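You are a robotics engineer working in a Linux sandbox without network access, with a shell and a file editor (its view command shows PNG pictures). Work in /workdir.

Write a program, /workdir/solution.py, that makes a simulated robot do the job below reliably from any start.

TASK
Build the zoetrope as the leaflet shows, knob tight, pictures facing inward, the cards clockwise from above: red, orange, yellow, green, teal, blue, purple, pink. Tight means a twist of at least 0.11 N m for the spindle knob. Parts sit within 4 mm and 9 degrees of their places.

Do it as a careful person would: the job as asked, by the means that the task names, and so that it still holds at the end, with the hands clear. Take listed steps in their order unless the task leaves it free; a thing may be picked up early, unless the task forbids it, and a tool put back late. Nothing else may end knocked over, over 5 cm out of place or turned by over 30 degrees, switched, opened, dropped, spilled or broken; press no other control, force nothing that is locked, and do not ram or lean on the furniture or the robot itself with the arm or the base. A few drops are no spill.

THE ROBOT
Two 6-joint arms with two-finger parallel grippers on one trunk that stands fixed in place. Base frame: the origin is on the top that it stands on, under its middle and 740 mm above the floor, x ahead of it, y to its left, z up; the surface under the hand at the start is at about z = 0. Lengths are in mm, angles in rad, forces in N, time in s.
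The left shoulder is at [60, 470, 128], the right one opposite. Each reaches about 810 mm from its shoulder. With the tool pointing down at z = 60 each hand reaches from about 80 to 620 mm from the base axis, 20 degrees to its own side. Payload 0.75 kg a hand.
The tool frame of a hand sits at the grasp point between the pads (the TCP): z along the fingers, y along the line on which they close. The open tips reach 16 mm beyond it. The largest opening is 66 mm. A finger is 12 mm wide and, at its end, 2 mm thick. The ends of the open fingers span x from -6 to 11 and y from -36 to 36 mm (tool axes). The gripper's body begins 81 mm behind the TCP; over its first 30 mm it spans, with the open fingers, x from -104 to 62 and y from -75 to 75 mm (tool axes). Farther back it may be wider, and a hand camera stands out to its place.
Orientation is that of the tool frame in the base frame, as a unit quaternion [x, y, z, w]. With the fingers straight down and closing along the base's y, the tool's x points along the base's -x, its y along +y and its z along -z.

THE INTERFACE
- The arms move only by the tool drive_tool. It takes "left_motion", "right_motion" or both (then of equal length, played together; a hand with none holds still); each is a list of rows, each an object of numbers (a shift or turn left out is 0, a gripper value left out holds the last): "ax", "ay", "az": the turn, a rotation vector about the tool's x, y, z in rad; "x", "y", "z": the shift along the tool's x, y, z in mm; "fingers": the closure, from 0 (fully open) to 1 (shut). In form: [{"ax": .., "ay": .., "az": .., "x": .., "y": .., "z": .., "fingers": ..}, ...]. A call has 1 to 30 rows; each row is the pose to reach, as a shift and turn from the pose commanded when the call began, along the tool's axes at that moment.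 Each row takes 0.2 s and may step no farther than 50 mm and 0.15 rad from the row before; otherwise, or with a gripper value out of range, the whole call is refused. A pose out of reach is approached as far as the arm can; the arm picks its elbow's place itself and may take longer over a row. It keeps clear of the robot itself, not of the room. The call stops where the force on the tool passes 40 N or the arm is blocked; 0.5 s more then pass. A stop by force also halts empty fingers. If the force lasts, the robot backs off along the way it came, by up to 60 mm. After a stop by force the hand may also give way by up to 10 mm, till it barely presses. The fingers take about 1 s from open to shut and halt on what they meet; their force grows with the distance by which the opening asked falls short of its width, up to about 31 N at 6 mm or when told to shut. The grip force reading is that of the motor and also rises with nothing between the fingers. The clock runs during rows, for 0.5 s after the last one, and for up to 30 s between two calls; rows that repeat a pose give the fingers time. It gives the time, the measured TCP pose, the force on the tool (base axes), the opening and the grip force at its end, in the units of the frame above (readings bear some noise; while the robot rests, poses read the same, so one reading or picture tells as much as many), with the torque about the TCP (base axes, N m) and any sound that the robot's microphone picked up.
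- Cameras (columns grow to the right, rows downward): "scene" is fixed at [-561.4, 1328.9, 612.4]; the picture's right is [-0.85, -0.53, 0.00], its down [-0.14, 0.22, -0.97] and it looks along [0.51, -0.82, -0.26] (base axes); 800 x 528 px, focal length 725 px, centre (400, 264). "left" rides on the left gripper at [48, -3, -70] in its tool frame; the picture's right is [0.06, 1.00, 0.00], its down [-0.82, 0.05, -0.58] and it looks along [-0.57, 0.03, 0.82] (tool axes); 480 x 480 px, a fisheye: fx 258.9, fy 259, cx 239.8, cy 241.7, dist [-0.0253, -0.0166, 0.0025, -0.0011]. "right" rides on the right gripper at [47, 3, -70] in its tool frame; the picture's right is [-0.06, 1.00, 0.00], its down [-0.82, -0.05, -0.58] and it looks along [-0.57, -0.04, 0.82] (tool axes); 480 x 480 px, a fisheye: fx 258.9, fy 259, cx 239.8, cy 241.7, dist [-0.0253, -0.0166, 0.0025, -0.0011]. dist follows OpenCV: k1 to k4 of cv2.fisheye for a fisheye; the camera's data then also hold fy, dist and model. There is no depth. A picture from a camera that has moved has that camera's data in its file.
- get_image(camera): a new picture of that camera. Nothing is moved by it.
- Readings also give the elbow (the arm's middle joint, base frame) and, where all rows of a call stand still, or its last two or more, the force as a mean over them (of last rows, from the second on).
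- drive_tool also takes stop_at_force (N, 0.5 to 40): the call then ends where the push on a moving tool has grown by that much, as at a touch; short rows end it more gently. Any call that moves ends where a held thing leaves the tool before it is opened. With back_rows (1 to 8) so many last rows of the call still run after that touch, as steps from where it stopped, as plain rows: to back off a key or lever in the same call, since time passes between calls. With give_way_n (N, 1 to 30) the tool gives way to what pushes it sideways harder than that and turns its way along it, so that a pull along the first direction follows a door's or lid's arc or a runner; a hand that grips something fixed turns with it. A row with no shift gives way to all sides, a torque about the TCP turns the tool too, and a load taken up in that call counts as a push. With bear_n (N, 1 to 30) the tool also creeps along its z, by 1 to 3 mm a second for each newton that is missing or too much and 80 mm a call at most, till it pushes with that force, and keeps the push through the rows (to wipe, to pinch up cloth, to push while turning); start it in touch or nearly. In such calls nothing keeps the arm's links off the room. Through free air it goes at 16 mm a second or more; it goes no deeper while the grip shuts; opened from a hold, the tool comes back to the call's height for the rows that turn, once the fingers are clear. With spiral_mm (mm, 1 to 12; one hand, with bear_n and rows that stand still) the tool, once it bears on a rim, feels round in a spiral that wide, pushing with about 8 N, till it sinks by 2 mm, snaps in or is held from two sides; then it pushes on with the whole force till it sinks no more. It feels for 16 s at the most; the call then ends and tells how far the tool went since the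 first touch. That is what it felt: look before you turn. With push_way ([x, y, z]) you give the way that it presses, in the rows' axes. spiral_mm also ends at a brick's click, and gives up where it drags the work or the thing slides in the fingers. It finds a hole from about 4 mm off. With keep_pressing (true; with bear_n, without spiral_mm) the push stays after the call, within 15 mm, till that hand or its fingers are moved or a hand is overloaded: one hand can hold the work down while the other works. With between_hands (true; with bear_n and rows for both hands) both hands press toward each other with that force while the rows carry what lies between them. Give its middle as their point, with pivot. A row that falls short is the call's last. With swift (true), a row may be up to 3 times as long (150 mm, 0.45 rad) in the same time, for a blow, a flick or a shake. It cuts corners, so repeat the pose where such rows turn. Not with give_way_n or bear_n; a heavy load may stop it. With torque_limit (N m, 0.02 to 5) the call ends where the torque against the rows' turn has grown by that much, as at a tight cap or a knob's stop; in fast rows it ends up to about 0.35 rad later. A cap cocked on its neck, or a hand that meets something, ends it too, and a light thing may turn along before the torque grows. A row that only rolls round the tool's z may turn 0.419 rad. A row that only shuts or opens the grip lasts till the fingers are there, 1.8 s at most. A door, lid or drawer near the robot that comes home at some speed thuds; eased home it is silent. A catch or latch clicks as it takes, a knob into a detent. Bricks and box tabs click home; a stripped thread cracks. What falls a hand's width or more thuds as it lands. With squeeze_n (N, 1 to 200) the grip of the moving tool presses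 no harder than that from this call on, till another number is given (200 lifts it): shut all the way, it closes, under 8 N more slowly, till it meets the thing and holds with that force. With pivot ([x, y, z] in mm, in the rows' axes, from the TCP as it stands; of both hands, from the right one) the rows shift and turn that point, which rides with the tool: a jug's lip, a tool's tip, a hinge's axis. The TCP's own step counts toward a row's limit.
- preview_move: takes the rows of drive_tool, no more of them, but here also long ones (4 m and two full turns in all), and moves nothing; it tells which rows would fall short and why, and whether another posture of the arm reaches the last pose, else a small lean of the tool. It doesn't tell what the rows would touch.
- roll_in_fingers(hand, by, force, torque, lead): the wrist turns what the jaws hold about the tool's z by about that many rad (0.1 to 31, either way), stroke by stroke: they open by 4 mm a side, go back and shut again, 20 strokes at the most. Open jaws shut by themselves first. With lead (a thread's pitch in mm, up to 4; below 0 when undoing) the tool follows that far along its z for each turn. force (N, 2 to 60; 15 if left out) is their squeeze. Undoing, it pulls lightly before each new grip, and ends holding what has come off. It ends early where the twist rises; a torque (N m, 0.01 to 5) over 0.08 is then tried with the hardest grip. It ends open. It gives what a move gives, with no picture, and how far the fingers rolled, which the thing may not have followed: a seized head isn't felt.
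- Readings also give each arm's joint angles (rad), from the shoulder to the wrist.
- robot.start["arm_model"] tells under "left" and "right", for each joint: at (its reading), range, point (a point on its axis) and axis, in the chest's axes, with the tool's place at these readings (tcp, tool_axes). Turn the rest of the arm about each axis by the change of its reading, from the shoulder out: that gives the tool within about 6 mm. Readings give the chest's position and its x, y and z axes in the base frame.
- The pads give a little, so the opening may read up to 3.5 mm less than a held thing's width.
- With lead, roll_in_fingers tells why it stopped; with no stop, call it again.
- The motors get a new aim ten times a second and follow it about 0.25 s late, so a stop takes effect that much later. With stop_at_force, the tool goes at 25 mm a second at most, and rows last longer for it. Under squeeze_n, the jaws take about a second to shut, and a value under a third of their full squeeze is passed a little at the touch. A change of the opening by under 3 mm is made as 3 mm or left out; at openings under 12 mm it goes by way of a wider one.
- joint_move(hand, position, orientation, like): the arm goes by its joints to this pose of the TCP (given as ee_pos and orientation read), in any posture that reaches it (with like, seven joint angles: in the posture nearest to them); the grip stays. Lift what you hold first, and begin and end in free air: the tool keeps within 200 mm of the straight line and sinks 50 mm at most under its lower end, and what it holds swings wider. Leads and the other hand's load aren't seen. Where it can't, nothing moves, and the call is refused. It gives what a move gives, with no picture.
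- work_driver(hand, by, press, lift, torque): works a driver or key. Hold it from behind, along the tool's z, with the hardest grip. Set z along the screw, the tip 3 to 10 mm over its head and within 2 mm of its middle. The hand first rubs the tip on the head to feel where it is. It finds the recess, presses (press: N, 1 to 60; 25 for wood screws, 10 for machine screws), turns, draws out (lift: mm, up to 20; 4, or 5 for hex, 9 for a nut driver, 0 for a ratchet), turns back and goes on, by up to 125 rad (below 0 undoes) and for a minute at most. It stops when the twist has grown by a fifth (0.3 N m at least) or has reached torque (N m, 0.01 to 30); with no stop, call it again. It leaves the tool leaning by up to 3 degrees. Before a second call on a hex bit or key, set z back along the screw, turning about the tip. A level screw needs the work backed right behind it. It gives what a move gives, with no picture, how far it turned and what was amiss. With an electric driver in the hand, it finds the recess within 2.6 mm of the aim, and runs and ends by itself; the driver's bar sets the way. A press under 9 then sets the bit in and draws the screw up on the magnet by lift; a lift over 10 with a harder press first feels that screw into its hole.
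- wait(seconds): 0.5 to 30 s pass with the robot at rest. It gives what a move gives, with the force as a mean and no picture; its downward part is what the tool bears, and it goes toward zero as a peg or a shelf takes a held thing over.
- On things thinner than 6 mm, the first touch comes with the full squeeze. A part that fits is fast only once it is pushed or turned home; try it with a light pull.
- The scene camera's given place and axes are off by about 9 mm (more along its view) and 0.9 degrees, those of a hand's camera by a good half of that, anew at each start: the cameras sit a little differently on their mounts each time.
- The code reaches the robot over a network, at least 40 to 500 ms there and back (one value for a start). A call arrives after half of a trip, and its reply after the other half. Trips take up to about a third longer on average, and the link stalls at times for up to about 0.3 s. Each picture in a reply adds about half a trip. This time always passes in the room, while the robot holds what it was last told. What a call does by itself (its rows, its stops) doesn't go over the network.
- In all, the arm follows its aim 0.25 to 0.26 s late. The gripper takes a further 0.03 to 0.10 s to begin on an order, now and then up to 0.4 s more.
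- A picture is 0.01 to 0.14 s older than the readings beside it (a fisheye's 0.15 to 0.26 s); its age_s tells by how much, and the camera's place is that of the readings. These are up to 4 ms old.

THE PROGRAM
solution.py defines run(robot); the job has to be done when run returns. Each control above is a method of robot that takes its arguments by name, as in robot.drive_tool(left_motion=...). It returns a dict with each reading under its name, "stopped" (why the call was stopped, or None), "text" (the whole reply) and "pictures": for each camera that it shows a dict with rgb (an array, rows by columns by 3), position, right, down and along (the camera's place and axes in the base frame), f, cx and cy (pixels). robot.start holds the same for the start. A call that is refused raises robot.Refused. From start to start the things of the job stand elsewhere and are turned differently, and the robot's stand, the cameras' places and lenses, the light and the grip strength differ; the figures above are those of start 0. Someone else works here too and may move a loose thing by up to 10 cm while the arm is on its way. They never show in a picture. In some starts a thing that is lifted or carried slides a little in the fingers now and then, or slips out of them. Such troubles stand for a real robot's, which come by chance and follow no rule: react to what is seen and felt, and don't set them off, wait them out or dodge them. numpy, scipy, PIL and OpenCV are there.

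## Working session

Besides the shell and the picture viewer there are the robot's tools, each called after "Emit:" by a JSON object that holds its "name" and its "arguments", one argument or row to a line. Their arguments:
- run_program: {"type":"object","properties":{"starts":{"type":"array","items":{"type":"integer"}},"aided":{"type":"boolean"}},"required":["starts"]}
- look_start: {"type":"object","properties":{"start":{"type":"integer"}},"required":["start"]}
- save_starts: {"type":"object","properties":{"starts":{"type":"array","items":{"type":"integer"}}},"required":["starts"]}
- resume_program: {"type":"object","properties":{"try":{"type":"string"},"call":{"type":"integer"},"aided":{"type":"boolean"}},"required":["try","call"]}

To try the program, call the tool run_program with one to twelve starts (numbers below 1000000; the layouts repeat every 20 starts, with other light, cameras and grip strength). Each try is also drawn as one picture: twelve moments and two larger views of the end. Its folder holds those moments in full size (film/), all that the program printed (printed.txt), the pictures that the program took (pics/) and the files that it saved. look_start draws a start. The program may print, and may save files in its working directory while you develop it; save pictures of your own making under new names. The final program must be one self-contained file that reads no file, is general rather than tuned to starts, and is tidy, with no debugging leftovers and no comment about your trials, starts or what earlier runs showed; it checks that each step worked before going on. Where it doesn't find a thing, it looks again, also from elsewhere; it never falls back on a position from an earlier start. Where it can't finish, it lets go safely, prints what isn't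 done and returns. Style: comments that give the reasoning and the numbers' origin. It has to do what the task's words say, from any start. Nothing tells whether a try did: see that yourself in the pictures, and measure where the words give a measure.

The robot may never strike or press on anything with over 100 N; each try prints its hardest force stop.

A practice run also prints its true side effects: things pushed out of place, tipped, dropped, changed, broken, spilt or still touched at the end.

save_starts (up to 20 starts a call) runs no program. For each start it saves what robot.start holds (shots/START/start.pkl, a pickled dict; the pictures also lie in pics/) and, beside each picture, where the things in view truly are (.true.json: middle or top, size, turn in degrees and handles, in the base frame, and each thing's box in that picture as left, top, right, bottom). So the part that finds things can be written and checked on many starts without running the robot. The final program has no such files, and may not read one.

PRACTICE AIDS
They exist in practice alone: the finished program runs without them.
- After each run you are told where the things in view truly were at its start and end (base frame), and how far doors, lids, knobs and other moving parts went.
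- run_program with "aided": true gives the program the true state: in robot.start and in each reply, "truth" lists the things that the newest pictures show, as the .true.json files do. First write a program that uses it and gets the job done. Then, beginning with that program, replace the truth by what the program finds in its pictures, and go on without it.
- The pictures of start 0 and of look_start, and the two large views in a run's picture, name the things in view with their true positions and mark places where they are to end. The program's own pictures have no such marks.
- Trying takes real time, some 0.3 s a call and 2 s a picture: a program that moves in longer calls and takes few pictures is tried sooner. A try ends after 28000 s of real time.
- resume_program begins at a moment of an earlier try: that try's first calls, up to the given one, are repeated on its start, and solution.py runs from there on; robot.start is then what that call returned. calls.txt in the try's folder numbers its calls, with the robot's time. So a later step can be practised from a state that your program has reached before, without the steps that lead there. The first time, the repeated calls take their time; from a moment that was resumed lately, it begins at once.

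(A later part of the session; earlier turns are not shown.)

```bash
cd /workdir && cat src/p2_parts.py
```

```text
# ---------------------------------------------------------------------------------------------
# The parts in the pictures
# ---------------------------------------------------------------------------------------------
# A part's edges are an array of rows (point, tangent, outward) in its own frame; outward leads off
# the face that the edge bounds. Its pose is (place, axes).

def ring(radius, z, count=36, outward=1):
    out = heading(np.arange(count) * 2 * np.pi / count)
    return np.stack([radius * out + z * UP, np.cross(UP, out), outward * out], 1)


def line(a, b, outward, count):
    a, b = np.array(a, float), np.array(b, float)
    return np.array([[a + t * (b - a), unit(b - a), outward] for t in (np.arange(count) + 0.5) / count])


def placed(edges, pose):
    edges = edges @ pose[1].T
    edges[:, 0] += pose[0]
    return edges


def first_edges(view, edges, reach):
    """Scans each edge from its face outward, reach pixels to either side, for the first clear change
    of colour. Returns the pixels found, the directions scanned, and where there was any."""
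    px = view.pixels(edges[:, 0])
    normal = unit(view.pixels(edges[:, 0] + 0.01 * edges[:, 1]) - px)[:, ::-1] * [-1, 1]
    normal *= np.sign(((view.pixels(edges[:, 0] + 0.01 * edges[:, 2]) - px) * normal).sum(1))[:, None]
    t = np.arange(-reach - 1, reach + 1.01, 0.5)
    scan = px[:, None] + t[:, None] * normal[:, None]
    profile = sum(sample(view.soft, scan + k * normal[:, None, ::-1] * [-1, 1]) for k in (-1, 0, 1)) / 3
    change = np.linalg.norm(profile[:, 2:] - profile[:, :-2], axis=2)
    a, b, c = change[:, :-2], change[:, 1:-1], change[:, 2:]
    peak = (b >= a) & (b > c) & (b > np.maximum(0.35 * change.max(1, keepdims=True), 4))
    k, each = peak.argmax(1), np.arange(len(px))
    a, b, c = a[each, k], b[each, k], c[each, k]
    offset = t[k + 2] + 0.25 * (a - c) / np.minimum(a - 2 * b + c, -1e-6)
    return px + offset[:, None] * normal, normal, peak.any(1)


def fit_part(views, edges, pose, shift, turn, reaches=(6, 4, 3, 2)):
    """Refines a part's pose, which may be off by shift along and by turn about each axis.
    Also returns how much of the edges in view fits, from 0 to 1."""
    def moved(x):
        return pose[0] + x[:3], rot(x[3:]) @ pose[1]

    x, stiffness = np.zeros(6), np.maximum(np.r_[shift * np.ones(3), turn * np.ones(3)], 1e-5) ** -2
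    for reach in reaches:
        seen, total, now = [], 0, placed(edges, moved(x))
        for view in views:
            px, normal, found = first_edges(view, now, reach)
            shown = view.sees(now[:, 0])
            seen.append((view, edges[found & shown, 0], px[found & shown], normal[found & shown]))
            total += shown.sum()

        def residuals(y):    # in pixels, since neighbouring edge points err together
            p, R = moved(y)
            return np.hstack([((v.pixels(p + own @ R.T) - px) * normal).sum(1) for v, own, px, normal in seen])

        for _ in range(3):
            e, J = jacobian(residuals, x)
            x = x + robust_step(J, e, reach / 2, stiffness, x)[0]
    # An edge fits within a pixel, or from close by within the 0.6 mm that the knob's flutes are deep.
    allowed = max(1, 0.6 * views[0].focal[0] / np.linalg.norm(views[0].p - pose[0]))
    return moved(x), np.exp(-(e / allowed) ** 2).sum() / max(total, 20)


def face_edges(part):
    """The top face of a round part, about the part's middle. Its side is left out: that mirrors the ground.
    The knob's dark rim fades in the hand's shadow, so its brass ring counts for as much."""
    top = part.height / 2
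    inner = ring(BRASS_R, top, 42, -1) if part is KNOB else ring(part.hole, top, 18, -1)
    return np.vstack([ring(part.radius, top, 42), inner])


def turntable_edges():
    """The turntable about its hub's middle: the disc's rim and slots, and the top of the hub."""
    z = DISC_LEVEL
    slot = np.vstack([line([SLOT_R + s * SLOT_GAP, -12, z], [SLOT_R + s * SLOT_GAP, 12, z], [-s, 0, 0], 5) for s in (1, -1)]
                     + [line([SLOT_R - 1, s * SLOT_HALF, z], [SLOT_R + 1, s * SLOT_HALF, z], [0, -s, 0], 2) for s in (1, -1)])
    return np.vstack([ring(DISC_R, z, 64)] + [slot @ about_z(k * np.pi / 4).T for k in range(8)])


def stand_edges():
    """The outline of the stand's plate, between the blocks of the nest that it sits in."""
    side = np.vstack([line([STAND_HALF, a, STAND_EDGE], [STAND_HALF, b, STAND_EDGE], [1, 0, 0], n)
                      for a, b, n in ((-42, -38, 2), (-10, 10, 8), (38, 42, 2))])
    return np.vstack([side @ about_z(k * np.pi / 2).T for k in range(4)])


def panel_edges():
    """A card's picture side, about the middle of the card's top; the picture faces along -x."""
    x, low = -CARD_THICK / 2, HOLDER_TOP + 4 - CARD_TOP
    return np.vstack([line([x, -PANEL_HALF, -BAND_H], [x, PANEL_HALF, -BAND_H], UP, 10),
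                      line([x, -CARD_HALF, 0], [x, CARD_HALF, 0], UP, 10)]
                     + [line([x, s * PANEL_HALF, -BAND_H], [x, s * PANEL_HALF, low], [0, s, 0], 8) for s in (1, -1)]
                     + [line([x, s * CARD_HALF, 0], [x, s * CARD_HALF, -BAND_H], [0, s, 0], 4) for s in (1, -1)])


# The searched ground in steps of 2 mm: the board and the table around it, up to the leaflet.
GROUND = np.stack(np.meshgrid(np.arange(-330.0, 190, 2), np.arange(-470.0, 470, 2), 0.0, indexing="ij"), -1)[:, :, 0]


def spots(views, z, inner, outer):
    """Places at height z where a patch is ringed by something else, with a score and the view, the
    best first. inner and outer are (function that scores a view's pixels, least radius, greatest radius)."""
    found = []
    for view in views:
        points = GROUND + z * UP
        shown = (view.sees(points) & (unit(points - view.p)[..., 2] < -0.5)).astype(np.float32)
        score = 1.0
        for scorer, least, greatest in (inner, outer):
            r = np.hypot(*np.mgrid[-greatest:greatest + 1:2, -greatest:greatest + 1:2])
            kernel = ((r >= least) & (r <= greatest)).astype(np.float32)
            weight = np.maximum(cv2.filter2D(shown, -1, kernel), 0.75 * kernel.sum())
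            score = score * cv2.filter2D(view.at(scorer(view), points) * shown, -1, kernel) / weight
        peaks = (score == ndimage.maximum_filter(score, 15)) & (score > 0.25)
        found += [(s, p, view) for s, p in zip(score[peaks], points[peaks])]
    return sorted(found, key=lambda spot: -spot[0])


def grey(view):
    return view.like(GREY, 0.16)


def wooden(view):
    return view.like(WOOD, 0.16)


def coloured(view, colour):
    return view.like(CARDS[colour], 0.12 + 0.2 * np.hypot(*CARDS[colour]))


def ground(view):
    return np.maximum(view.like(BOARD, 0.12), view.like(TABLE, 0.12))


def surface(place):
    """The height of what a loose part would stand on here."""
    return BOARD_TOP if (np.abs(place[:2]) < BOARD_HALF).all() else 0.0


def tipped(place):
    """The axes that a loose part may have here, other than upright: tipped outward over the board's edge."""
    outside = at_height(place[:2] - np.clip(place[:2], 10 - BOARD_HALF, BOARD_HALF - 10), 0)
    return [rot(np.cross(UP, unit(outside)) * angle * DEG) for angle in (25, 40) if 0 < np.linalg.norm(outside) < 35]


def face_centre(view, part, place):
    """The middle of the part's top face near this place and at its height, and a score from 0 to 1.
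    Brightness does not tell the parts apart, as the black knob may glint. The ring round the middle
    does: the collar's bore is darker than its face, the knob's brass is brighter."""
    steps = np.arange(-12, 12.1, 0.75)
    places = place + np.stack(np.meshgrid(steps, steps, 0.0), -1).reshape(-1, 3)
    red = np.log(view.soft[..., 0] + 10)
    sign, radius = (1, 3.8) if part is KNOB else (-1, 3.2)
    score = 0.0
    for axes in [np.eye(3)] + tipped(place):
        middle, face = (np.sort(sign * view.at(red, places[:, None] + ring(r, 0, 12)[:, 0] @ axes.T), 1) for r in (radius, 7.8))
        score = np.maximum(score, middle[:, :6].mean(1) - face[:, -3:].mean(1))
    best = places[score.argmax()]
    return best, min(score.max() / 0.2, 1) * view.sees(best)


def find_round(views, part):
    """Sightings of the loose collar or knob as (score, middle of its top face, view), the best first.
    Their height is a guess, so each is a line of sight rather than a place."""
    found = []
    for score, place, view in spots(views, 18.0, (grey, 6, 10), (ground, 20, 26))[:12]:
        centre, match = face_centre(view, part, place)
        if score * match > 0.3:
            found.append((score * match, centre, view))
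    return sorted(found, key=lambda sighting: -sighting[0])


def fit_round(sightings, part):
    """The part's pose from sightings of it, and how well it fits. It is taken to stand upright unless
    a tipped pose fits clearly better."""
    views, edges, (_, top, view) = [s[2] for s in sightings], face_edges(part), sightings[0]

    def fit(under, axes, shift, turn):
        middle = view.on_level(view.pixels(top), under + part.height) - axes[:, 2] * part.height / 2
        return fit_part(views, edges, (middle, axes), shift, turn, (4, 3, 2))

    level = fit(surface(view.on_level(view.pixels(top), 20.0)), np.eye(3), [3, 3, 0.3], 0)
    fits = [fit(BOARD_TOP / 2, axes, [3, 3, 1.5], [0.15, 0.15, 0]) for axes in tipped(top)]
    return max([level] + [f for f in fits if f[1] > level[1] + 0.12], key=lambda f: f[1])


def find_slots(view, table, filled=0):
    """The turntable's pose, turned by up to half a slot's pitch to where its empty slots show; the first few
    clockwise may be filled. A slot is a stripe that differs from the grey on both its sides, and that ends.
    If none shows, the pose is kept."""
    turns = np.arange(-22.5, 22.5, 0.5) * DEG
    out = heading(turns[:, None, None] - np.arange(filled, 8)[:, None] * np.pi / 4)
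    along = np.array([2, 6, 10, 12.2, 14.2, 16])
    along = np.r_[-along, along]
    stripes = [table[0] + ((SLOT_R + d) * out + along[:, None] * np.cross(UP, out) + DISC_LEVEL * UP) @ table[1].T
               for d in (0, -3.5, 3.5)]
    middle, inner, outer = (np.log(view.at(view.soft, points) + 10) for points in stripes)
    apart = np.linalg.norm([middle - inner, middle - outer, inner - outer], axis=-1)
    stripe = np.clip((apart[:2].min(0) - apart[2] / 2) / 0.25, 0, 1) * view.sees(stripes[0]) \
        * view.at(grey(view), np.array(stripes[1:])).min(0)
    score = (stripe @ np.where(np.abs(along) < SLOT_HALF, 1 / 8, -1 / 4)).sum(1)    # up to 1 for each slot
    return (table[0], table[1] @ about_z(turns[score.argmax()])) if score.max() > 0.45 else table


def best_step(view, image, poses, inside, outside):
    """Of these poses of a part, the one for which the image is highest at its points inside
    against its points outside, and that step."""
    places, axes = (np.array(a) for a in zip(*poses))
    inside, outside = (places[:, None] + points @ axes.transpose(0, 2, 1) for points in (inside, outside))
    shown = view.sees(inside) & view.sees(outside)
    steps = ((view.at(image, inside) - view.at(image, outside)) * shown).sum(1) / np.maximum(shown.sum(1), shown.shape[1] / 3)
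    return poses[steps.argmax()], steps.max()


def match_rim(view, poses):
    """Of these poses of the turntable, the one that is greyest inside the rim against outside."""
    return best_step(view, grey(view), poses, *(ring(DISC_R + d, DISC_LEVEL, 64)[:, 0] for d in (-2.5, 2.5)))[0]


def fit_turntable(view, hub, propped):
    """The loose turntable's pose, with its hub in the line of sight to this place, and how well it fits. It lies
    flat, or it is propped up at one side: by 9 degrees on the stand's plate, and by up to 36 on the spindle."""
    steps, poses = np.arange(-12.0, 12.1, 2), []
    turns = heading(np.arange(16) * np.pi / 8)[:, None] * np.array([[9], [18], [27], [36]]) * DEG
    for axes in [rot(turn) for turn in turns.reshape(-1, 3)] if propped else [np.eye(3)]:
        middle = view.on_level(view.pixels(hub), 27 + DISC_R * np.sin(tilt_of(axes))) - 7 * axes[:, 2]
        poses += [(middle + [x, y, z], axes) for x in steps for y in steps for z in ((0,) if propped else (-4, 0, 4))]
    play = 0.1 if propped else 0.02
    pose = fit_part([view], ring(DISC_R, DISC_LEVEL, 64), match_rim(view, poses), 3, [play, play, 0], (4, 3))[0]
    edges = np.vstack([turntable_edges(), face_edges(HUB)])
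    return fit_part([view], edges, find_slots(view, pose), 2, [1.5 * play, 1.5 * play, 0.1], (3, 2))


def fits_on_ledge(view, part, ledge):
    """Poses of a collar or knob that may have fallen on the stand or the turntable, and how well they fit.
    ledge is the middle of that top. The part need not stand out from it, so its whole width is scanned."""
    steps = np.arange(-60.0, 61, 24)
    tops = sorted((face_centre(view, part, ledge + [x, y, part.height]) for x in steps for y in steps), key=lambda top: -top[1])
    return [fit_part([view], face_edges(part), (top - part.height / 2 * UP, np.eye(3)), [3, 3, 0.3], 0, (4, 3, 2))
            for top, _ in tops[:5] if 12 < np.linalg.norm((top - ledge)[:2]) < DISC_R]


def find_part(views, part, ledge=None):
    """The pose of a loose round part in these views, or None. With a ledge, the part may have been dropped."""
    if part is HUB:    # a wooden hub in a grey disc
        fits = [fit_turntable(view, place, propped) for _, place, view in spots(views, 28.0, (wooden, 4, 12), (grey, 34, 54))[:3]
                for propped in {False, ledge is not None}]
    else:
        sightings = find_round(views, part)
        fits = [fit_round([s for s in sightings if np.linalg.norm(s[1] - first[1]) < 12][:3], part) for first in sightings[:3]]
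        fits += [] if ledge is None else fits_on_ledge(views[0], part, ledge)
    pose, match = max(fits, key=lambda fit: fit[1], default=(None, 0))
    return pose if match > 0.55 else None


def find_stand(views):
    """The pose of the top of the stand's plate, or None: a wooden square on the board."""
    for _, place, view in spots(views, STAND_TOP, (wooden, 0, 44), (lambda v: 1 - wooden(v), 66, 76))[:3]:
        pose, share = fit_part([view], stand_edges(), (place, np.eye(3)), [8, 8, 0], [0, 0, 0.05], (12, 8, 5, 3, 2))
        if share > 0.5:
            return pose
    return None


def card_front(view, colour, tops, axes):
    """How well the picture side of this card shows with its top at each of these places, from 0 to 1:
    a band of the card's colour over a white panel."""
    band = tops[:, None] + np.array([[-1.5, y, z] for y in (-19, -9, 0, 9, 19) for z in (-4, -12)]) @ axes.T
    panel = tops[:, None] + np.array([[-1.5, y, z] for y in (-15, 0, 15) for z in (-20, -24)]) @ axes.T
    return (view.at(coloured(view, colour), band) * view.sees(band)).mean(1) * view.at(view.like(GREY, 0.2), panel).mean(1)


def find_card(views, colour):
    """The middle of the top of this card in its holder, or None. The holders are fixed on the board
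    and show the pictures to the robot."""
    places = GROUND[(np.abs(GROUND[..., :2]) < BOARD_HALF).all(-1)] + CARD_TOP * UP
    fronts = []
    for view in views:
        near = places[(view.at(coloured(view, colour), places - 8 * UP) > 0.5) & (places[:, 0] > view.p[0] + 40)]
        if len(near):
            score = card_front(view, colour, near, np.eye(3))
            if score.max() > 0.4:
                fronts.append((score.max(), near[score.argmax()], view))
    if not fronts:
        return None
    place = max(fronts, key=lambda front: front[0])[1]
    views = [view for _, p, view in fronts if np.linalg.norm(p - place) < 10]
    pose, share = fit_part(views, panel_edges(), (place, np.eye(3)), [3, 3, 0], 0, (3, 2, 2))
    return pose[0] if share > 0.5 else None


def card_lean(view, colour, seat):
    """How far this card leans outward in this seat, or None if it does not show its picture side there.
    Even at a grazing angle a card scores a sixth; the colours behind an empty slot score under 0.04."""
    mouth, leans = seat[0] - seat[1][:, 2] * (CARD_H - TAB_H), np.arange(-8, 8.1, 0.5) * DEG
    poses = [turned(seat, mouth, seat[1][:, 1] * lean) for lean in leans]
    scores = np.array([card_front(view, colour, top[None], axes)[0] for top, axes in poses])
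    return np.average(leans, weights=np.maximum(scores - 0.7 * scores.max(), 0)) if scores.max() > 0.08 else None


def turned(pose, centre, turn):
    R = rot(turn)
    return centre + R @ (pose[0] - centre), R @ pose[1]


def near_edge(view, pose, across, heights):
    """Points on and beside the edge of a held card that faces the hand's camera, three over its thickness."""
    near = np.sign(within(pose, (view.p, view.R))[0][1])
    return np.stack(np.meshgrid(near * np.array(across, float), heights, [-0.7, 0, 0.7]), -1).reshape(-1, 3)[:, [2, 0, 1]]


def follow_slide(view, pose):
    """A held card's pose in the tool frame, from its last one. Its near edge shows as an even tan strip;
    where that meets the mottled top tells how far the card has slid. A neighbour's top in front of it
    is mottled too, but follows a coloured face."""
    heights = np.arange(-17, 7, 0.2)
    strip = pose[0] + near_edge(view, pose, [CARD_HALF], heights) @ pose[1].T
    darkest = view.at(view.soft[..., 0], strip).reshape(-1, 3).min(1)
    tan = view.at(view.like(WOOD, 0.3), strip).reshape(-1, 3).mean(1)
    for k in range(25, len(heights)):
        before = slice(k - 25, k - 8)    # from 5 to 1.6 mm lower
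        if darkest[k] < 0.75 * darkest[k - 15] < darkest[before].min() and tan[before].min() > 0.5:
            return pose[0] + (heights[k] - 0.3) * pose[1][:, 2], pose[1]
    return pose


def fit_held_card(view, pose, pinch):
    """Also follows how the card has pivoted between the pads, by the lower end of its edge."""
    view.hidden = np.zeros_like(view.hidden)    # the edge lies in front of the fingers
    tan = np.clip(view.tint[..., 0] - view.tint[..., 1], 0.05, 0.5)
    beside = np.array([0.3, 0.6, 1.2, 1.8])
    inside, outside = (near_edge(view, pose, CARD_HALF + s * beside, TAB_H - CARD_H) for s in (-1, 1))
    for _ in range(3):
        pose = follow_slide(view, pose)
        pivoted = [turned(pose, pinch, pose[1][:, 0] * angle) for angle in np.arange(-0.25, 0.25, 0.002)]
        best, step = best_step(view, tan, pivoted, inside, outside)
        pose = best if step > 0.12 else pose
    return pose
```

```bash
cd /workdir && cat src/p3_arm.py
```

```text
# ---------------------------------------------------------------------------------------------
# The arms
# ---------------------------------------------------------------------------------------------

MOVING_JOINTS = [0, 1, 3, 4, 5, 6]    # the third of the seven listed joints is fixed
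FULL_OPENING = 66.0
UPPER_ARM, HAND_LENGTH = 305.0, 186.0    # shoulder to elbow, and wrist to TCP


class Calibration:
    """A Kalman filter for what lies between the joint readings and the camera's true pose: the
    base's place and turn on the board, and for each arm six joint offsets, the sag of shoulder
    and elbow, and the error of the stated camera mount (shift, turn)."""
    SLOTS = {"left": slice(4, 18), "right": slice(18, 32)}

    def __init__(self):
        self.forget()

    def forget(self):
        arm = [0.03] * 6 + [0.01] * 2 + [4.0] * 3 + [0.006] * 3
        self.x = np.array([-330.0] + [0.0] * 31)    # the board lies within the arms' reach, ahead
        self.P = np.diag(np.array([70.0, 70.0, 2.0, 0.1] + arm + arm) ** 2)


class Arm:
    """One arm. Poses are (place, axes) of the tool in the board frame."""

    def __init__(self, robot, hand, calibration):
        self.robot, self.hand, self.calibration = robot, hand, calibration
        start = robot.start
        model, chest = start["arm_model"][hand], np.array(start["chest position"])
        self.q_model = np.array(model["at"])[MOVING_JOINTS]
        self.limits = np.array(model["range"])[MOVING_JOINTS]
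        self.points = np.array(model["point"])[MOVING_JOINTS] + chest
        self.axes = unit(np.array(model["axis"])[MOVING_JOINTS])
        self.tcp = np.array(model["tcp"]) + chest
        self.tool_axes = Rotation.from_matrix(np.array(model["tool_axes"]).T).as_matrix()
        picture = start["pictures"][hand]
        tool = Rotation.from_quat(start[hand + "_orientation"]).as_matrix()
        camera = Rotation.from_matrix(np.c_[picture["right"], picture["down"], picture["along"]]).as_matrix()
        self.stated_mount = (tool.T @ camera, tool.T @ (np.array(picture["position"]) - start[hand + "_ee_pos"]))
        self.mount = self.stated_mount
        self.balance = 1.0    # the gains that undo the camera's colour cast
        self.note(start)
        self.command = None    # the joint angles that the motors aim at, while that is known
        self.last_fix = self.q
        self.load = None    # what the hand holds: a round part, or a card's colour
        self.held = None    # its pose in the tool frame

    # --- kinematics ---

    def _chain(self, q):
        """The tool's place and axes in the base frame, and their Jacobian."""
        R, shift, axes, points = np.eye(3), np.zeros(3), [], []
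        for axis, point, angle in zip(self.axes, self.points, q - self.q_model):
            axes.append(R @ axis)
            points.append(R @ point + shift)
            turn = rot(axis * angle)
            shift, R = shift + R @ (point - turn @ point), R @ turn
        p = R @ self.tcp + shift
        return p, R @ self.tool_axes, np.hstack([np.cross(axes, p - np.array(points)), axes]).T

    def _camera(self, q, x):
        own = x[Calibration.SLOTS[self.hand]]
        lever = -self._chain(q)[2][2]
        p, R, _ = self._chain(q + own[:6] + np.array([0, own[6] * lever[1] / 500, own[7] * lever[2] / 300, 0, 0, 0]))
        base = about_z(x[3])
        return base @ R @ rot(own[11:]) @ self.stated_mount[0], x[:3] + base @ (p + R @ (self.stated_mount[1] + own[8:11]))

    def _tool(self, camera):
        R = camera[0] @ self.mount[0].T
        return camera[1] - R @ self.mount[1], R

    def pose(self, q=None):
        """The true pose at these joint readings, by default the latest."""
        return self._tool(self._camera(self.q if q is None else q, self.calibration.x))

    def joints_for(self, pose, q):
        """The readings near q at which the tool truly has this pose, or None if out of reach."""
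        base = about_z(self.calibration.x[3])
        for _ in range(40):
            p, R = self.pose(q)
            error = np.r_[base.T @ (pose[0] - p), base.T @ rotvec(pose[1] @ R.T)]
            step = np.linalg.solve(self._chain(q)[2], error)
            q = q + step / max(1, np.abs(step).max() / 0.3)
            if np.abs(step).max() < 2e-5:
                return q if q[2] > 0.1 else None    # short of the straight elbow, where it is stiff
        return None

    def reaches(self, pose, margin=0.1):
        """The joints for this pose if all keep a margin to their limits, else None."""
        shoulder = self.shoulder()
        out = np.arctan2(pose[0][1] - shoulder[1], pose[0][0] - shoulder[0])
        yaw = np.arctan2(-pose[1][0, 1], pose[1][1, 1])
        q = self.joints_for(pose, np.array([out * self.axes[0, 2], 0.2, 1.3, 0, 1.6,
                                            wrap(out - yaw) * self.axes[0, 2]]))
        if q is None:
            return None
        q[5] = wrap(q[5])
        # The robot does not mind the room, and a wall stands some 180 mm to the right of its right shoulder.
        elbow, wrist = UPPER_ARM * np.sin(q[1]) * np.sin(out), pose[0][1] - HAND_LENGTH * pose[1][1, 2] - shoulder[1]
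        if self.hand == "right" and min(elbow, wrist) < -95:
            return None
        return q if ((q > self.limits[:, 0] + margin) & (q < self.limits[:, 1] - margin)).all() else None

    def shoulder(self):
        x = self.calibration.x
        return x[:3] + about_z(x[3]) @ self.points[1]

    def outward(self, place):
        """The heading from the shoulder to this place."""
        return np.arctan2(*(np.asarray(place)[:2] - self.shoulder()[:2])[::-1])

    # --- sensing ---

    def note(self, reply):
        self.q = np.array(reply[self.hand + "_joint angles"])[MOVING_JOINTS]
        self.width = reply[self.hand + "_grip_width"]
        self.force = np.array(reply[self.hand + "_ft_force"])
        self.reply = reply

    def look(self):
        """A picture with its pose in the board frame; a good fix also improves the calibration."""
        self.relax()    # also gives the picture, which lags the readings, time to catch up
        cal = self.calibration
        view = View(self.robot.get_image(camera=self.hand)["pictures"][self.hand], *self._camera(self.q, cal.x), self.balance)
        self.balance = view.balance
        view.hidden = finger_mask(view, self.mount, self.width)
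        expected = (view.R, view.p)

        def change(x):
            R, p = self._camera(self.q, x)
            return np.r_[rotvec(R @ expected[0].T), p - expected[1]]

        fix = fit_grid(view)
        if fix is not None:
            # The joint offsets wander by a mrad or so with posture and load.
            offsets = np.arange(6) + Calibration.SLOTS[self.hand].start
            cal.P[offsets, offsets] += 3e-4 ** 2 + 2e-3 ** 2 * np.abs(self.q - self.last_fix).max()
            self.last_fix = self.q
            H = jacobian(change, cal.x, 1e-5)[1]
            # The encoders count in steps of 1.5 mrad, a scatter of 0.45 mrad.
            noise = fix[2] + H[:, offsets] @ H[:, offsets].T * 6e-4 ** 2 + np.diag([5e-4] * 3 + [0.1] * 3) ** 2
            S = H @ cal.P @ H.T + noise
            view.R, view.p = fix[:2]
            view.located = settle_cell(view, expected[1], S[3:5, 3:5])
        if view.located:
            gain = cal.P @ H.T @ np.linalg.inv(S)
            cal.x = cal.x + gain @ np.r_[rotvec(view.R @ expected[0].T), view.p - expected[1]]
            cal.P = cal.P - gain @ S @ gain.T
        else:
            view.R, view.p = expected
        view.tool = self._tool((view.R, view.p))
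        return view

    # --- moving ---

    def _friction(self, q):
        """How far each joint sags from its command, and how far friction can hold it from there either
        way. Both grow with the load's lever. Fitted to slow sweeps of the joints in several postures."""
        lever = -self._chain(q)[2][2]
        return (np.array([0, 37, 26, 33, 20, 0]) * lever * 1e-6,
                np.array([2.2, 4.1 + 0.02 * lever[1], 7.2, 3.1, 2.6, 2.4]) * 1e-3)

    def _known_command(self):
        """Rows count from the commanded pose, which no reading tells. At first and after a stop it is
        set by the one call that takes a pose outright, to where the arm stays as it is."""
        if self.command is None:
            self.command = self.q - self._friction(self.q)[0]
            p, R, _ = self._chain(self.command)
            try:
                self.note(self.robot.joint_move(hand=self.hand, position=p.tolist(), like=self.reply[self.hand + "_joint angles"],
                                                orientation=Rotation.from_matrix(R).as_quat().tolist()))
            except self.robot.Refused:
                pass    # the guess is then off by the joints' play at most, and the pictures show that
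        return self.command

    def _path(self, goals, stride):
        """Joint readings, one for each row, along straight lines through the goal poses."""
        path, q, (p0, R0) = [], self.q, self.pose()
        for p1, R1 in goals:
            end = self.reaches((p1, R1), 0.02)
            if end is None:
                raise Trouble(f"the {self.hand} arm does not reach {np.round(p1)}")
            # The wrist goes the way round that keeps it inside its range.
            yaw = (end[0] - q[0] - end[5] + q[5]) * self.axes[0, 2]
            swing = rotvec(R0.T @ about_z(-yaw) @ R1)
            n = max(np.linalg.norm(p1 - p0) / stride, (abs(yaw) + np.linalg.norm(swing)) / 0.11)
            t = np.linspace(0, 1, int(1.2 * n) + 2)[1:]
            for s in t - 0.6 * (stride > 10) * np.sin(2 * np.pi * t) / np.pi / 2:    # eased if fast, against overshoot
                q = self.joints_for((p0 + s * (p1 - p0), about_z(s * yaw) @ R0 @ rot(s * swing)), q)
                if q is None:
                    raise Trouble(f"the {self.hand} arm has no way to {np.round(p1)}")
                path.append(q)
            p0, R0 = p1, R1
        return path

    def _rows(self, commands, opening=None):
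        p0, R0, _ = self._chain(self._known_command())
        rows = []
        for command in commands:
            p, R, _ = self._chain(command)
            row = dict(zip(("x", "y", "z", "ax", "ay", "az"), np.r_[R0.T @ (p - p0), rotvec(R0.T @ R)].tolist()))
            if opening is not None:
                row["fingers"] = float(np.clip(1 - opening / FULL_OPENING, 0, 1))
            rows.append(row)
        return rows

    def drive(self, rows, **options):
        """Returns why the call was stopped, or None."""
        try:
            self.note(self.robot.drive_tool(**{self.hand + "_motion": rows}, **options))
        except self.robot.Refused as refusal:
            self.command = None
            raise Trouble(f"a move of the {self.hand} arm was refused: {refusal}")
        if self.reply["stopped"] or "as far as the arm can" in self.reply["text"]:
            self.command = None
        return self.reply["stopped"]

    def _send(self, commands, opening=None, **options):
        rows = self._rows(commands, opening)
        self.command = commands[-1]
        return self.drive(rows, **options)

    def relax(self):
        """Aims the motors so that the joints hold still by themselves. Left to friction, they creep."""
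        self._send([self.q - self._friction(self.q)[0]])

    def passes(self, goals):
        """Whether the arm gets through these poses without meeting a limit or the robot itself."""
        try:
            path = np.array(self._path(goals, 60.0))
            rows = self._rows([q - self._friction(q)[0] for q in path[::-1][::len(path) // 30 + 1][::-1]])
            return "fall short" not in self.robot.preview_move(**{self.hand + "_motion": rows})["text"]
        except (Trouble, self.robot.Refused):
            return False

    def move(self, *goals, stride=28.0, opening=None):
        """Goes through the goal poses in free air, at stride mm a row. The tracked command strays from the
        true one by some millimetres as the rows add up. Where a slow move ends tells by how much; a
        quarter of it is believed, as each end also scatters by a millimetre."""
        path = self._path(goals, stride)
        self._follow(path, opening)
        if stride <= 8 and self.command is not None:
            missed = np.linalg.norm(self.pose()[0] - goals[-1][0])
            self.command = self.command + (self.q - path[-1]) / 4 / max(1, missed / 4)

    def press(self, goal, stride=3.0):
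        """Goes slowly to a pose that may lie beyond a touch. The arm gives way by 1.5 mm a newton."""
        self._follow(self._path([goal], stride))

    def _follow(self, path, opening=None):
        """Each joint's command leads it by what friction will hold back."""
        commands, lead, turned, way = [], self._known_command() - self.q, self.q, np.zeros(6)
        for q in path:
            moved = np.abs(q - turned) > 6e-4
            way, turned = np.where(moved, np.sign(q - turned), way), np.where(moved, q, turned)
            sag, play = self._friction(q)
            lead = lead + np.clip(way * play - sag - lead, -0.02, 0.02) if q is not path[-1] else way * play - sag
            commands.append(turned + lead)
        for first in range(0, len(commands), 30):
            stopped = self._send(commands[first:first + 30], opening)
            if stopped:
                raise Trouble(f"the {self.hand} arm was stopped: {stopped}")

    def nudge(self, point, shift, yaw):
        """Shifts a point of the tool sideways by a millimetre or two, with the wrist alone. Its joints
        have the least play and the shortest levers, and the hand tips by a quarter degree a millimetre."""
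        axes = self.pose()[1]

        def effect(turn):
            p, R = self.pose(self.q + np.r_[0, 0, 0, turn])
            return np.r_[(p + R @ point)[:2], rotvec(R @ axes.T)[2]]

        self._follow([self.q + np.r_[0, 0, 0, np.linalg.solve(jacobian(effect, np.zeros(3))[1], np.r_[shift[:2], yaw])]])

    def roll(self, angle, step, **options):
        """Rolls the last joint, clockwise from above. Returns why it stopped, or None."""
        turns = np.linspace(0, angle, int(np.ceil(abs(angle) / step)) + 1)[1:]
        commands = self._known_command() + turns[:, None] * np.eye(6)[5]
        for first in range(0, len(commands), 30):
            stopped = self._send(commands[first:first + 30], **options)
            if stopped:
                return stopped
        return None

    def grip(self, opening, squeeze=200):
        self.drive([{"fingers": float(np.clip(1 - opening / FULL_OPENING, 0, 1))}], squeeze_n=squeeze)
        return self.width

    def release(self, opening):
        self.load = self.held = None
        self.grip(opening)

    def has_lost_load(self):
        """The fingers take a second to shut on nothing; the robot's own report comes sooner."""
        return self.load is not None and (self.width < 0.8 or "left the tool" in (self.reply["stopped"] or ""))


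def hand_points(opening):
    """Points at most 10 mm apart on the outside of the hand, in the tool frame. The fingers, their
    rail and the camera were measured in side views by the other hand. The body spans what is stated,
    in the shape of a cross."""
    def patch(xs, ys, z):
        xs, ys = (np.linspace(a, b, int((b - a) / 10) + 2) for a, b in (xs, ys))
        return np.stack(np.meshgrid(xs, ys, z), -1).reshape(-1, 3)

    points = [patch((-20, 20), (-75, 75), -64), patch((40, 64), (-20, 20), -72),
              patch((-35, 35), (-75, 75), -81), patch((-104, 62), (-30, 30), -81)]
    for z in np.linspace(TIP[2], -57, 10):
        low, high, inner, outer = (np.interp(-z, [-15.5, 0, 20, 40, 57], row) for row in
                                   ([-2, -7, -14, -21, -27], [8, 11, 15, 21, 27], [0, 1.5, 3.5, 5.5, 7], [2, 8.5, 17, 24, 26]))
        finger = patch((low, high), (opening / 2 + inner, opening / 2 + outer), z)
        points += [finger, finger * [1, -1, 1]]
    return np.vstack(points)
```

```bash
cd /workdir && cat src/p4_job.py | head -420
```

```text
# ---------------------------------------------------------------------------------------------
# The job
# ---------------------------------------------------------------------------------------------

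PARKED = {"left": (np.array([-70.0, 370.0, 215.0]), hand_down(-20 * DEG)),
          "right": (np.array([-70.0, -320.0, 215.0]), hand_down(20 * DEG))}
# First looks as (place, yaw, opening). They cover the board, and the changes of yaw and opening
# separate the camera's mount from the joints' offsets.
SURVEY = {"left": [([-20, 170, 190], -40, 40), ([-50, 210, 200], 0, 66), ([-70, 320, 200], -60, 20)],
          "right": [([100, -230, 200], 0, 66), ([-70, -205, 200], 0, 66), ([-110, -90, 200], -90, 40), ([0, -40, 180], 50, 20)]}
# Cards go in over the stand's corners, where a push cannot tip it, and edge-on to the arm, so that the
# slot's narrow way is governed by the base joint, which has the least play. The hands lean to reach that far.
STATION = {"left": 45 * DEG, "right": -45 * DEG}
CARD_LEAN = 25 * DEG
PINCH = np.array([2.5, 0.0, 12.0])    # the pads bear just behind the fingertips
CARD_PINCH = 18.0                     # below the card's top; any deeper, the fingers would meet the next card
# Where a card is aimed, across its slot and along it, by the number of misses: after two, the aim itself may be
# off. The slot takes a card from 0.7 mm across and 2 mm along.
CARD_AIMS = [(0, 0), (0, 0), (0.6, 0), (0, 1.3), (0, -1.3), (-0.6, 0)]
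# How far above a part's middle it is pinched: the tips stay 2.5 mm and more off what it stands on.
PINCH_HEIGHT = {COLLAR: -0.5, HUB: 6.0, KNOB: -1.0}
TWIST_WANTED = 0.185    # N m as read: 0.11 asked for, 0.03 of joint friction, and a margin for noise


def pinch_of(part):
    """The knob is taken on the wrist's axis, as it is going to be turned."""
    return PINCH * [part is not KNOB, 1, 1]


def lean_for(axis):
    """The hand's lean at which this direction of the tool frame points up."""
    return np.arctan2(-axis[0], -axis[2])


class Job:
    def __init__(self, robot):
        self.robot, self.calibration = robot, Calibration()
        self.left, self.right = (Arm(robot, hand, self.calibration) for hand in ("left", "right"))
        self.stand = None    # the pose of the top of its plate
        self.loose = {}      # round part: its pose when last seen, or None
        self.holders = {}    # colour: the middle of the card's top in its holder
        self.left_at = {}    # part: where it last left the fingers
        self.threaded = []   # the round parts that have been put on the spindle
        self.table = None    # the mounted turntable's pose, with its x through the red card's slot
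        self.seated = []     # the colours that stand in the turntable
        self.misses = 0      # how often the card in hand has missed its slot
        self.done = []

    # --- getting about ---

    def spindle(self, z):
        return at_height(self.stand[0], z)

    def clearance(self, points, but=None):
        """The least distance from these points to the things on the table. Each is taken as an upright
        block: its middle, its half sizes, the radius of its corners and its top."""
        blocks = [(self.stand[0], (52, 52), 0, STAND_TOP), (self.stand[0], (0, 0), 4, SPINDLE_TOP)]
        if self.table is not None:
            blocks += [(self.stand[0], (0, 0), DISC_R, DISC_TOP), (self.stand[0], (0, 0), HUB.radius, SPINDLE_TOP + 3)]
        for top in self.holders.values():
            blocks += [(top, (2, CARD_HALF), 0, CARD_TOP), (top, (7, 28), 0, HOLDER_TOP)]
        for part, pose in self.loose.items():
            if pose is not None and part is not but:
                blocks.append((pose[0], (0, 0), part.radius + 2, pose[0][2] + part.height / 2 + 2))
                if part is HUB:
                    blocks.append((pose[0], (0, 0), DISC_R, pose[0][2] + DISC_LEVEL))
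        # The leaflet stands 20 mm or more behind the board, somewhere along it, and leans back by 27 degrees.
        least = np.maximum(0.89 * (BOARD_HALF[0] + 20 + 0.5 * points[:, 2] - points[:, 0]), np.abs(points[:, 1]) - BOARD_HALF[1]).min()
        for middle, half, radius, top in blocks:
            beside = np.linalg.norm(np.maximum(np.abs(points[:, :2] - middle[:2]) - half, 0), axis=1) - radius
            least = min(least, np.hypot(np.maximum(beside, 0), np.maximum(points[:, 2] - top, 0)).min())
        return least

    def headroom(self, arm):
        """The height of the TCP at which the hand and its load pass 18 mm over everything."""
        hang = 16 if arm.load is None else 82 if arm.load in CARDS else 36 if arm.load is HUB else 24
        return (DISC_TOP - TAB_H + CARD_H if self.seated else CARD_TOP) + 18 + hang

    def route(self, arm, goal):
        """Up, across and down to the goal."""
        here, z = arm.pose(), self.headroom(arm)
        up = [raised(here, z - here[0][2])] if here[0][2] < z - 5 else []
        return up + ([raised(goal, z - goal[0][2])] if goal[0][2] < z - 5 else []) + [goal]

    def travel(self, arm, goal, opening=None):
        self.park(self.left if arm is self.right else self.right)
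        arm.move(*self.route(arm, goal), opening=opening)

    def park(self, arm):
        if np.linalg.norm(arm.pose()[0] - PARKED[arm.hand][0]) > 70:
            arm.move(*self.route(arm, PARKED[arm.hand]))

    def first_passable(self, options):
        """Of (cost, arm, pose), the cheapest that the arm can get to. The mast stands close to the board, and the
        robot refuses most poses with the wrist within 175 mm of it, so those cost more. Each pose is tried 10 mm
        nearer to the mast, to leave room for corrections."""
        mast = self.calibration.x[:3]

        def cost(option):
            place, axes = option[2]
            return option[0] + max(0, 175 - np.linalg.norm((place - HAND_LENGTH * axes[:, 2] - mast)[:2])) / 2

        for _, arm, pose in sorted(options, key=cost):
            self.park(self.left if arm is self.right else self.right)
            if arm.passes(self.route(arm, (pose[0] + 10 * unit(at_height(mast - pose[0], 0)), pose[1]))):
                return arm, pose
        raise Trouble("no way of the hands leads there")

    def look(self, arm):
        """A picture in which the cards in the turntable and in the hand mask what is behind them."""
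        view = arm.look()
        cards = [self.seat(colour) for colour in self.seated]
        if arm.load in CARDS:
            if arm.has_lost_load():
                raise Trouble(f"the {arm.load} card has slipped out of the fingers")
            p, R = compose(view.tool, arm.held)
            cards += [(p + side * CARD_THICK / 2 * R[:, 0], R) for side in (1, -1)]
        for p, R in cards:
            view.hide(p + np.array([[0, -1, 0], [0, 1, 0], [0, 1, -1], [0, -1, -1]]) * [1, CARD_HALF, CARD_H - TAB_H] @ R.T)
        return view

    def line_up(self, arm, point, aim, tolerance):
        """Brings a point of the tool to its aim, by looking and correcting. aim(view) gives the place and the
        hand's axes that are wanted. tolerance is how far the point may stay off along the tool's x and y, and
        how far too high. Returns the last view."""
        lead, moved = np.zeros(3), False
        for attempt in range(14):
            view = self.look(arm)
            place, axes = aim(view)
            shift, turn = place - view.tool[0] - view.tool[1] @ point(), rotvec(axes @ view.tool[1].T)
            off = at_height(shift, 0) @ axes[:, :2]
            ease = 1 + attempt / 8    # a correction is itself some 0.6 mm off, so the demand eases with each one
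            lead, moved = lead + moved * np.clip(shift, -4, 4) / 2, False
            if np.linalg.norm(off) > 3.5 or np.linalg.norm(turn) > 1.5 * DEG * ease or not -tolerance[2] < shift[2] < 2.7:
                # The shoulder and elbow only come to rest predictably at the end of a slow way down.
                # What such a move leaves is partly made up for in the next.
                goal, moved = (place + lead - axes @ point(), axes), True
                if shift[2] > -5:
                    arm.move(raised(goal, 8), stride=6)
                arm.move(goal, stride=3)
            elif np.linalg.norm(off / tolerance[:2]) > ease or abs(turn[2]) > DEG * ease:
                arm.nudge(point(), shift, turn[2])
            else:
                return view
        raise Trouble(f"the {arm.hand} hand does not come to rest where it should")

    def lower(self, arm, view, point, z, stride=3.0):
        """Goes straight down from where the view was taken until this point of the tool is at height z."""
        arm.press(raised(arm.pose(), z - (view.tool[0] + view.tool[1] @ point)[2]), stride)

    # --- finding things ---

    def survey(self):
        """Calibrates the arms from scratch and finds the kit."""
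        self.calibration.forget()
        shots = {arm: [(arm.look(), arm.width)] for arm in (self.right, self.left)}
        for arm in (self.left, self.right):
            for place, yaw, opening in SURVEY[arm.hand]:
                self.travel(arm, (np.array(place, float), hand_down(yaw * DEG)), opening)
                shots[arm].append((arm.look(), arm.width))
            arm.mount = fit_mount(shots[arm], arm.stated_mount)
        views = [view for taken in shots.values() for view, _ in taken if view.located]
        self.stand = find_stand(views) or self.search("stand", find_stand)
        for colour in CARDS:
            top = find_card(views, colour)
            self.holders[colour] = self.search(colour + " card", lambda v: find_card(v, colour)) if top is None else top
        self.loose = {part: find_part(views, part) for part in (COLLAR, HUB, KNOB)}
        # To a hand that has mistaken its cell of the grid, two of the stand's four sides would still fit.
        for arm in (self.right, self.left):
            above = [(lean, arm, (self.spindle(170), hand_down(arm.outward(self.stand[0]), lean))) for lean in (0, 0.25, 0.5)]
            self.travel(*self.first_passable(above), FULL_OPENING)
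            if self.see_stand(self.look(arm)) < 0.7:
                raise Trouble(f"the {arm.hand} hand does not see the stand where it should be")

    def find(self, views, part):
        """A part that has been in the hand may also have come to rest on the stand or the turntable."""
        ledge = self.spindle(STAND_TOP if self.table is None else DISC_TOP)
        return find_part(views, part, ledge if part in self.left_at else None)

    def search(self, name, find, near=np.zeros(3)):
        """Looks down on one patch of the table after the other, the nearest first, until find succeeds."""
        patches = [at_height(near, 0)] + [np.array([x, y, 0.0]) for x in (-190, -60, 90) for y in range(-390, 391, 130)]
        for patch in sorted(patches, key=lambda p: np.linalg.norm(p - near)):
            options = [(np.linalg.norm(patch - arm.shoulder()) + 20 * abs(turn), arm,
                        (at_height(patch, 190), hand_down(arm.outward(patch) + turn)))
                       for arm in (self.left, self.right) for turn in (0, 1.5, -1.5)]
            try:
                arm, pose = self.first_passable([option for option in options if option[1].reaches(option[2]) is not None])
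            except Trouble:
                continue
            self.travel(arm, pose, FULL_OPENING)
            found = find([self.look(arm)])
            if found is not None:
                return found
        raise Trouble(f"the {name} is nowhere to be seen")

    # --- the round parts ---

    def fits_spindle(self, arm, part, lean):
        """Whether this arm can put the part on the spindle, held so that it is upright at this lean."""
        if part is KNOB:
            return arm is self.right and abs(lean) < 7.5 * DEG
        return abs(lean) < 33 * DEG and arm.reaches((self.spindle(150), hand_down(arm.outward(self.stand[0]), lean))) is not None

    def grasp_pose(self, part, axes):
        middle, own = self.loose[part]
        place = middle + own[:, 2] * PINCH_HEIGHT[part] - axes @ pinch_of(part)
        tips = place + np.array([[x, y, TIP[2]] for x in (-4, 10) for y in (-1.8 * part.radius, 1.8 * part.radius)]) @ axes.T
        return place + UP * max(0, *(surface(tip) + 1.5 - tip[2] for tip in tips)), axes

    def choose_grasp(self, part):
        """The arm and the hand's pose for taking the part: clear of everything, the pads on the part's side,
        its face in the camera's view, and if it can be, so that the part goes straight on to the spindle."""
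        own, options = hand_points(2 * part.radius + 16), []
        middle, axis = self.loose[part][0], self.loose[part][1][:, 2]
        for yaw in np.arange(0, 360, 15) * DEG:
            for lean in np.unique([0, 4, -4, 15, -15, 25, -25, 35, -round(lean_for(axis @ hand_down(yaw)) / DEG)]) * DEG:
                pose = self.grasp_pose(part, hand_down(yaw, lean))
                points, up = pose[0] + own @ pose[1].T, axis @ pose[1]
                room = min(self.clearance(points, part), points[own[:, 2] < -50, 2].min() - BOARD_TOP - 5)
                to_camera = unit(pose[0] + pose[1] @ self.right.mount[1] - middle)
                if abs(up[1]) > 0.17 or room < 2 or to_camera @ axis < np.cos(60 * DEG):
                    continue
                for arm in (self.left, self.right):
                    q = arm.reaches(pose, 0.18)
                    if q is not None and arm.reaches(raised(pose, 145 - pose[0][2])) is not None:
                        cost = 4 * max(12 - room, 0) + 20 * (abs(lean) + abs(lean_for(up))) + 3 * abs(q[5]) + 60 * abs(up[1])
                        direct = all(self.fits_spindle(arm, part, lean_for(up) + d * DEG) for d in (-3, 3))
                        options.append((cost + 35 * (not direct), arm, pose))
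        return self.first_passable(options)

    def pick(self, part):
        """Takes the loose part and returns the arm. The hand looks again at each step down, since
        somebody may have moved the part meanwhile."""
        near = self.left_at.get(part, np.zeros(3))
        for _ in range(6):
            planned = self.loose[part] = self.loose[part] or self.search(part.name, lambda views: self.find(views, part), near)
            near = planned[0]
            try:
                arm, grasp = self.choose_grasp(part)
            except Trouble:    # it may lie otherwise than it seemed
                self.loose[part] = None
                continue
            self.travel(arm, raised(grasp, self.headroom(arm) + 5 - grasp[0][2]), 2 * part.radius + 16)
            for height, stride in ((45, 14), (20, 6), (0, 4), (None, 0)):
                view = self.look(arm)
                seen = self.loose[part] = self.sight(view, part)
                if seen is None or np.linalg.norm(seen[0] - near) > 6 or seen[1][:, 2] @ planned[1][:, 2] < np.cos(15 * DEG):
                    break
                if height is not None:
                    arm.move(raised(self.grasp_pose(part, grasp[1]), height), stride=stride)
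            else:
                if self.close_on(arm, part, view):
                    return arm
        raise Trouble(f"the {part.name} could not be picked up")

    def sight(self, view, part):
        """The part's pose in this view, or None. It is looked for where it was, then anywhere."""
        old, edges = self.loose[part], face_edges(part)
        if part is HUB:
            edges = np.vstack([edges, turntable_edges()])
        tilted = tilt_of(old[1]) > 0.01
        pose, match = fit_part([view], edges, old, [2, 2, 0.5 + tilted], [0.05 * tilted, 0.05 * tilted, 0.05], (4, 3, 2))
        between_fingers = np.linalg.norm(view.tool[0] - pose[0]) < 45    # they hide and shade it
        return pose if match > (0.45 if between_fingers else 0.7) else self.find([view], part)

    def close_on(self, arm, part, view):
        """Shuts the fingers on the part and lifts it. Returns whether the hand has it."""
        held = within(view.tool, self.loose[part])
        if np.linalg.norm(held[0] + held[1][:, 2] * PINCH_HEIGHT[part] - pinch_of(part)) > 4.5:
            return False
        if abs(arm.grip(0, 200 if part is KNOB else 15) + 1 - 2 * part.radius) > 2.5:
            arm.release(2 * part.radius + 16)
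            return False
        # The pads centre the part and square it to themselves.
        axis = unit(held[1][:, 2] * [1, 0, 1])
        arm.load, arm.held = part, (held[0] * [1, 0, 1], np.c_[np.cross([0, 1, 0], axis), [0, 1, 0], axis])
        self.loose[part] = None
        arm.move(raised(arm.pose(), 30), stride=8)
        return True

    def check_load(self, arm, view):
        """Measures how the part now lies in the fingers."""
        part, edges = arm.load, face_edges(arm.load)
        if abs(arm.width + 1 - 2 * part.radius) > 3.5:
            raise Trouble(f"the {part.name} has slipped out of the fingers")
        if part is HUB:
            edges = np.vstack([edges, ring(DISC_R, DISC_LEVEL, 64)])
        # A small face shows its tilt to 2 degrees only, so a lesser change is not believed.
        pose = fit_part([view.from_hand()], edges, arm.held, [2, 0.3, 3], [0, 0.1, 0], (8, 5, 3, 2))[0]
        if part is not HUB and pose[1][:, 2] @ arm.held[1][:, 2] > np.cos(3.5 * DEG):
            pose = fit_part([view.from_hand()], edges, arm.held, [1, 0.3, 2], 0, (5, 3, 2))[0]
        arm.held = pose

    def set_down(self, arm):
        """Stands the held part on a free spot of the board, from which it can be taken straight."""
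        part, options = arm.load, []
        lean = np.clip(lean_for(arm.held[1][:, 2]), -30 * DEG, 30 * DEG)
        points, radius = hand_points(2 * part.radius + 16), DISC_R - 10 if part is HUB else 25
        for x in (-100, -75, -50):
            for y in range(-260, 261, 20):
                spot = np.array([x, y, BOARD_TOP + part.height / 2 + 1.5])
                if np.linalg.norm(spot[:2] - self.stand[0][:2]) < DISC_R + 45 \
                        or part is KNOB and self.right.reaches(raised((spot, hand_down(0)), 140)) is None:
                    continue
                for turn in (0, 0.8, -0.8, 1.6, -1.6, 2.4, -2.4):
                    axes = hand_down(arm.outward(spot) + turn, lean)
                    pose = (spot - axes @ arm.held[0], axes)
                    room = min(self.clearance(pose[0] + points @ axes.T) + 15, self.clearance(spot[None]) - radius)
                    if room > 20 and arm.reaches(raised(pose, 130)) is not None:
                        options.append((np.linalg.norm(spot - arm.pose()[0]) - 6 * min(room, 35) + 10 * abs(turn) - x, arm, pose))
        pose = self.first_passable(options)[1]
        self.travel(arm, raised(pose, 30))
        arm.move(raised(pose, 12), stride=6)
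        view = self.look(arm)
        self.check_load(arm, view)
        own = view.tool[1] @ arm.held[1]
        lowest = part.height / 2 * abs(own[2, 2]) + part.radius * np.sin(tilt_of(own))
        self.lower(arm, view, arm.held[0], BOARD_TOP + lowest + 0.5)
        place = compose(arm.pose(), arm.held)[0]
        arm.release(2 * part.radius + 16)
        self.loose[part] = (at_height(place, BOARD_TOP + part.height / 2), np.eye(3))

    def make_room(self):
        """The turntable overhangs the stand. A knob that lies there is moved aside first."""
        if self.loose[KNOB] is None:
            self.loose[KNOB] = self.search(KNOB.name, lambda views: self.find(views, KNOB))
        if np.linalg.norm(self.loose[KNOB][0][:2] - self.stand[0][:2]) < DISC_R + 26:
            self.set_down(self.pick(KNOB))

    def see_stand(self, view, turn=0.0):
        """The stand has a little play in its nest. Once on, the turntable hides it and shows its place.
        turn is how far the turntable's heading may be off; with the slots out of sight it has to be 0.
        Returns how well it fits where it is expected, from 0 to 1."""
        if self.table is None:
            pose, match = fit_part([view], stand_edges(), self.stand, [1, 1, 0], [0, 0, 0.02], (3, 2))
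            self.stand = pose if match > 0.5 else self.stand
            return match
        edges = [turntable_edges()] + [face_edges(KNOB) + [UP * (KNOB.home - HUB.home), 0 * UP, 0 * UP]] * (KNOB.name in self.done)
        pose, match = fit_part([view], np.vstack(edges), (at_height(self.table[0], HUB.home), self.table[1]),
                               [1, 1, 0.2], [0.015, 0.015, turn], (4, 3, 2))
        if match > 0.4:
            self.table, self.stand = pose, (at_height(pose[0], STAND_TOP), self.stand[1])
        return match

    def see_slots(self, view):
        """Finds the turntable's heading anew. It turns freely: a card that misses drags it by some degrees."""
        empty = len(self.seated) < len(CARDS)
        if empty:
            self.table = find_slots(view, self.table, len(self.seated))
        self.see_stand(view, 0.03 * empty)

    def put_on_spindle(self, arm):
        """Threads the held part on the spindle. The knob stays in the hand, resting on the thread."""
        part = arm.load

        def mouth():
            return arm.held[0] - arm.held[1][:, 2] * part.height / 2

        def axes():
            return hand_down(arm.outward(self.stand[0]), lean_for(arm.held[1][:, 2]))

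        def aim(z):
            def at(view):
                self.check_load(arm, view)
                if part is not HUB and self.see_stand(view) < 0.4 and part is COLLAR:    # the held turntable hides the stand
                    self.stand = find_stand([view]) or self.stand
                    raise Trouble("the stand is not where it was")
                return self.spindle(z), axes()
            return at

        self.travel(arm, (self.spindle(SPINDLE_TOP + 30) - axes() @ mouth(), axes()))
        arm.move((self.spindle(SPINDLE_TOP + 16) - axes() @ mouth(), axes()), stride=5)
        view = self.line_up(arm, mouth, aim(SPINDLE_TOP + 4), (0.55, 0.55, 5))
        # The knob's bore takes 5 mm of the tip before its thread bears; the others go on to the shaft.
        self.lower(arm, view, mouth(), SPINDLE_TOP - (7 if part is KNOB else 8))
        view = self.look(arm)
        self.check_load(arm, view)
        if (view.tool[0] + view.tool[1] @ mouth())[2] > SPINDLE_TOP - 2.5:
            raise Trouble(f"the {part.name} has missed the spindle")
        self.threaded.append(part)
        self.left_at[part] = self.spindle(part.home)
        if part is KNOB:
            return arm.press(raised(arm.pose(), -1.5))    # some 1 N, for the thread to take
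        # The stand is light and the fit is close, so the hand would rock it on the way down:
        # the part slides the last bit by itself.
        arm.nudge(mouth(), self.spindle(0) - view.tool[0] - view.tool[1] @ mouth(), 0)
        self.lower(arm, view, mouth(), part.home - part.height / 2 + (8 if part is COLLAR else 16), 4)
        arm.relax()
        arm.release(2 * part.radius + 14)
        arm.move(raised(arm.pose(), 135 - arm.pose()[0][2]), stride=12)

    def height_on_spindle(self, view, part):
        """The height of the middle of a part that has been put on the spindle."""
        edges = {COLLAR: ring(COLLAR.radius, COLLAR.height / 2), HUB: ring(DISC_R, DISC_LEVEL, 64),
                 KNOB: ring(BRASS_R, KNOB.height / 2, 24, -1)}[part]    # the knob is as dark as the shaded disc
        # The stand may have shifted in its nest. A wide rim tells that from a change of height; a small one cannot.
        if part is not HUB:
            self.see_stand(view)
        play, reaches = (2.0, (5, 3, 2)) if part is HUB else (0.3, (3, 2))
        fits = [fit_part([view], edges, (self.spindle(z), np.eye(3)), [play, play, 3], 0, reaches)
                for z in np.arange(part.home, SPINDLE_TOP + part.height / 2 + 3, 2)]
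        pose, match = max(fits, key=lambda fit: fit[1])
        if match < 0.5:
            raise Trouble(f"the {part.name} does not show on the spindle")
        return pose[0][2]

    def fetch(self, part):
        """Returns the arm that holds the part so that it can go on the spindle."""
        arm = self.left if self.left.load is part else self.right if self.right.load is part else self.pick(part)
        for _ in range(2):
            if not self.fits_spindle(arm, part, lean_for(arm.held[1][:, 2])):
                self.set_down(arm)
                arm = self.pick(part)
        return arm

    def mount(self, part):
        arm = self.right
```

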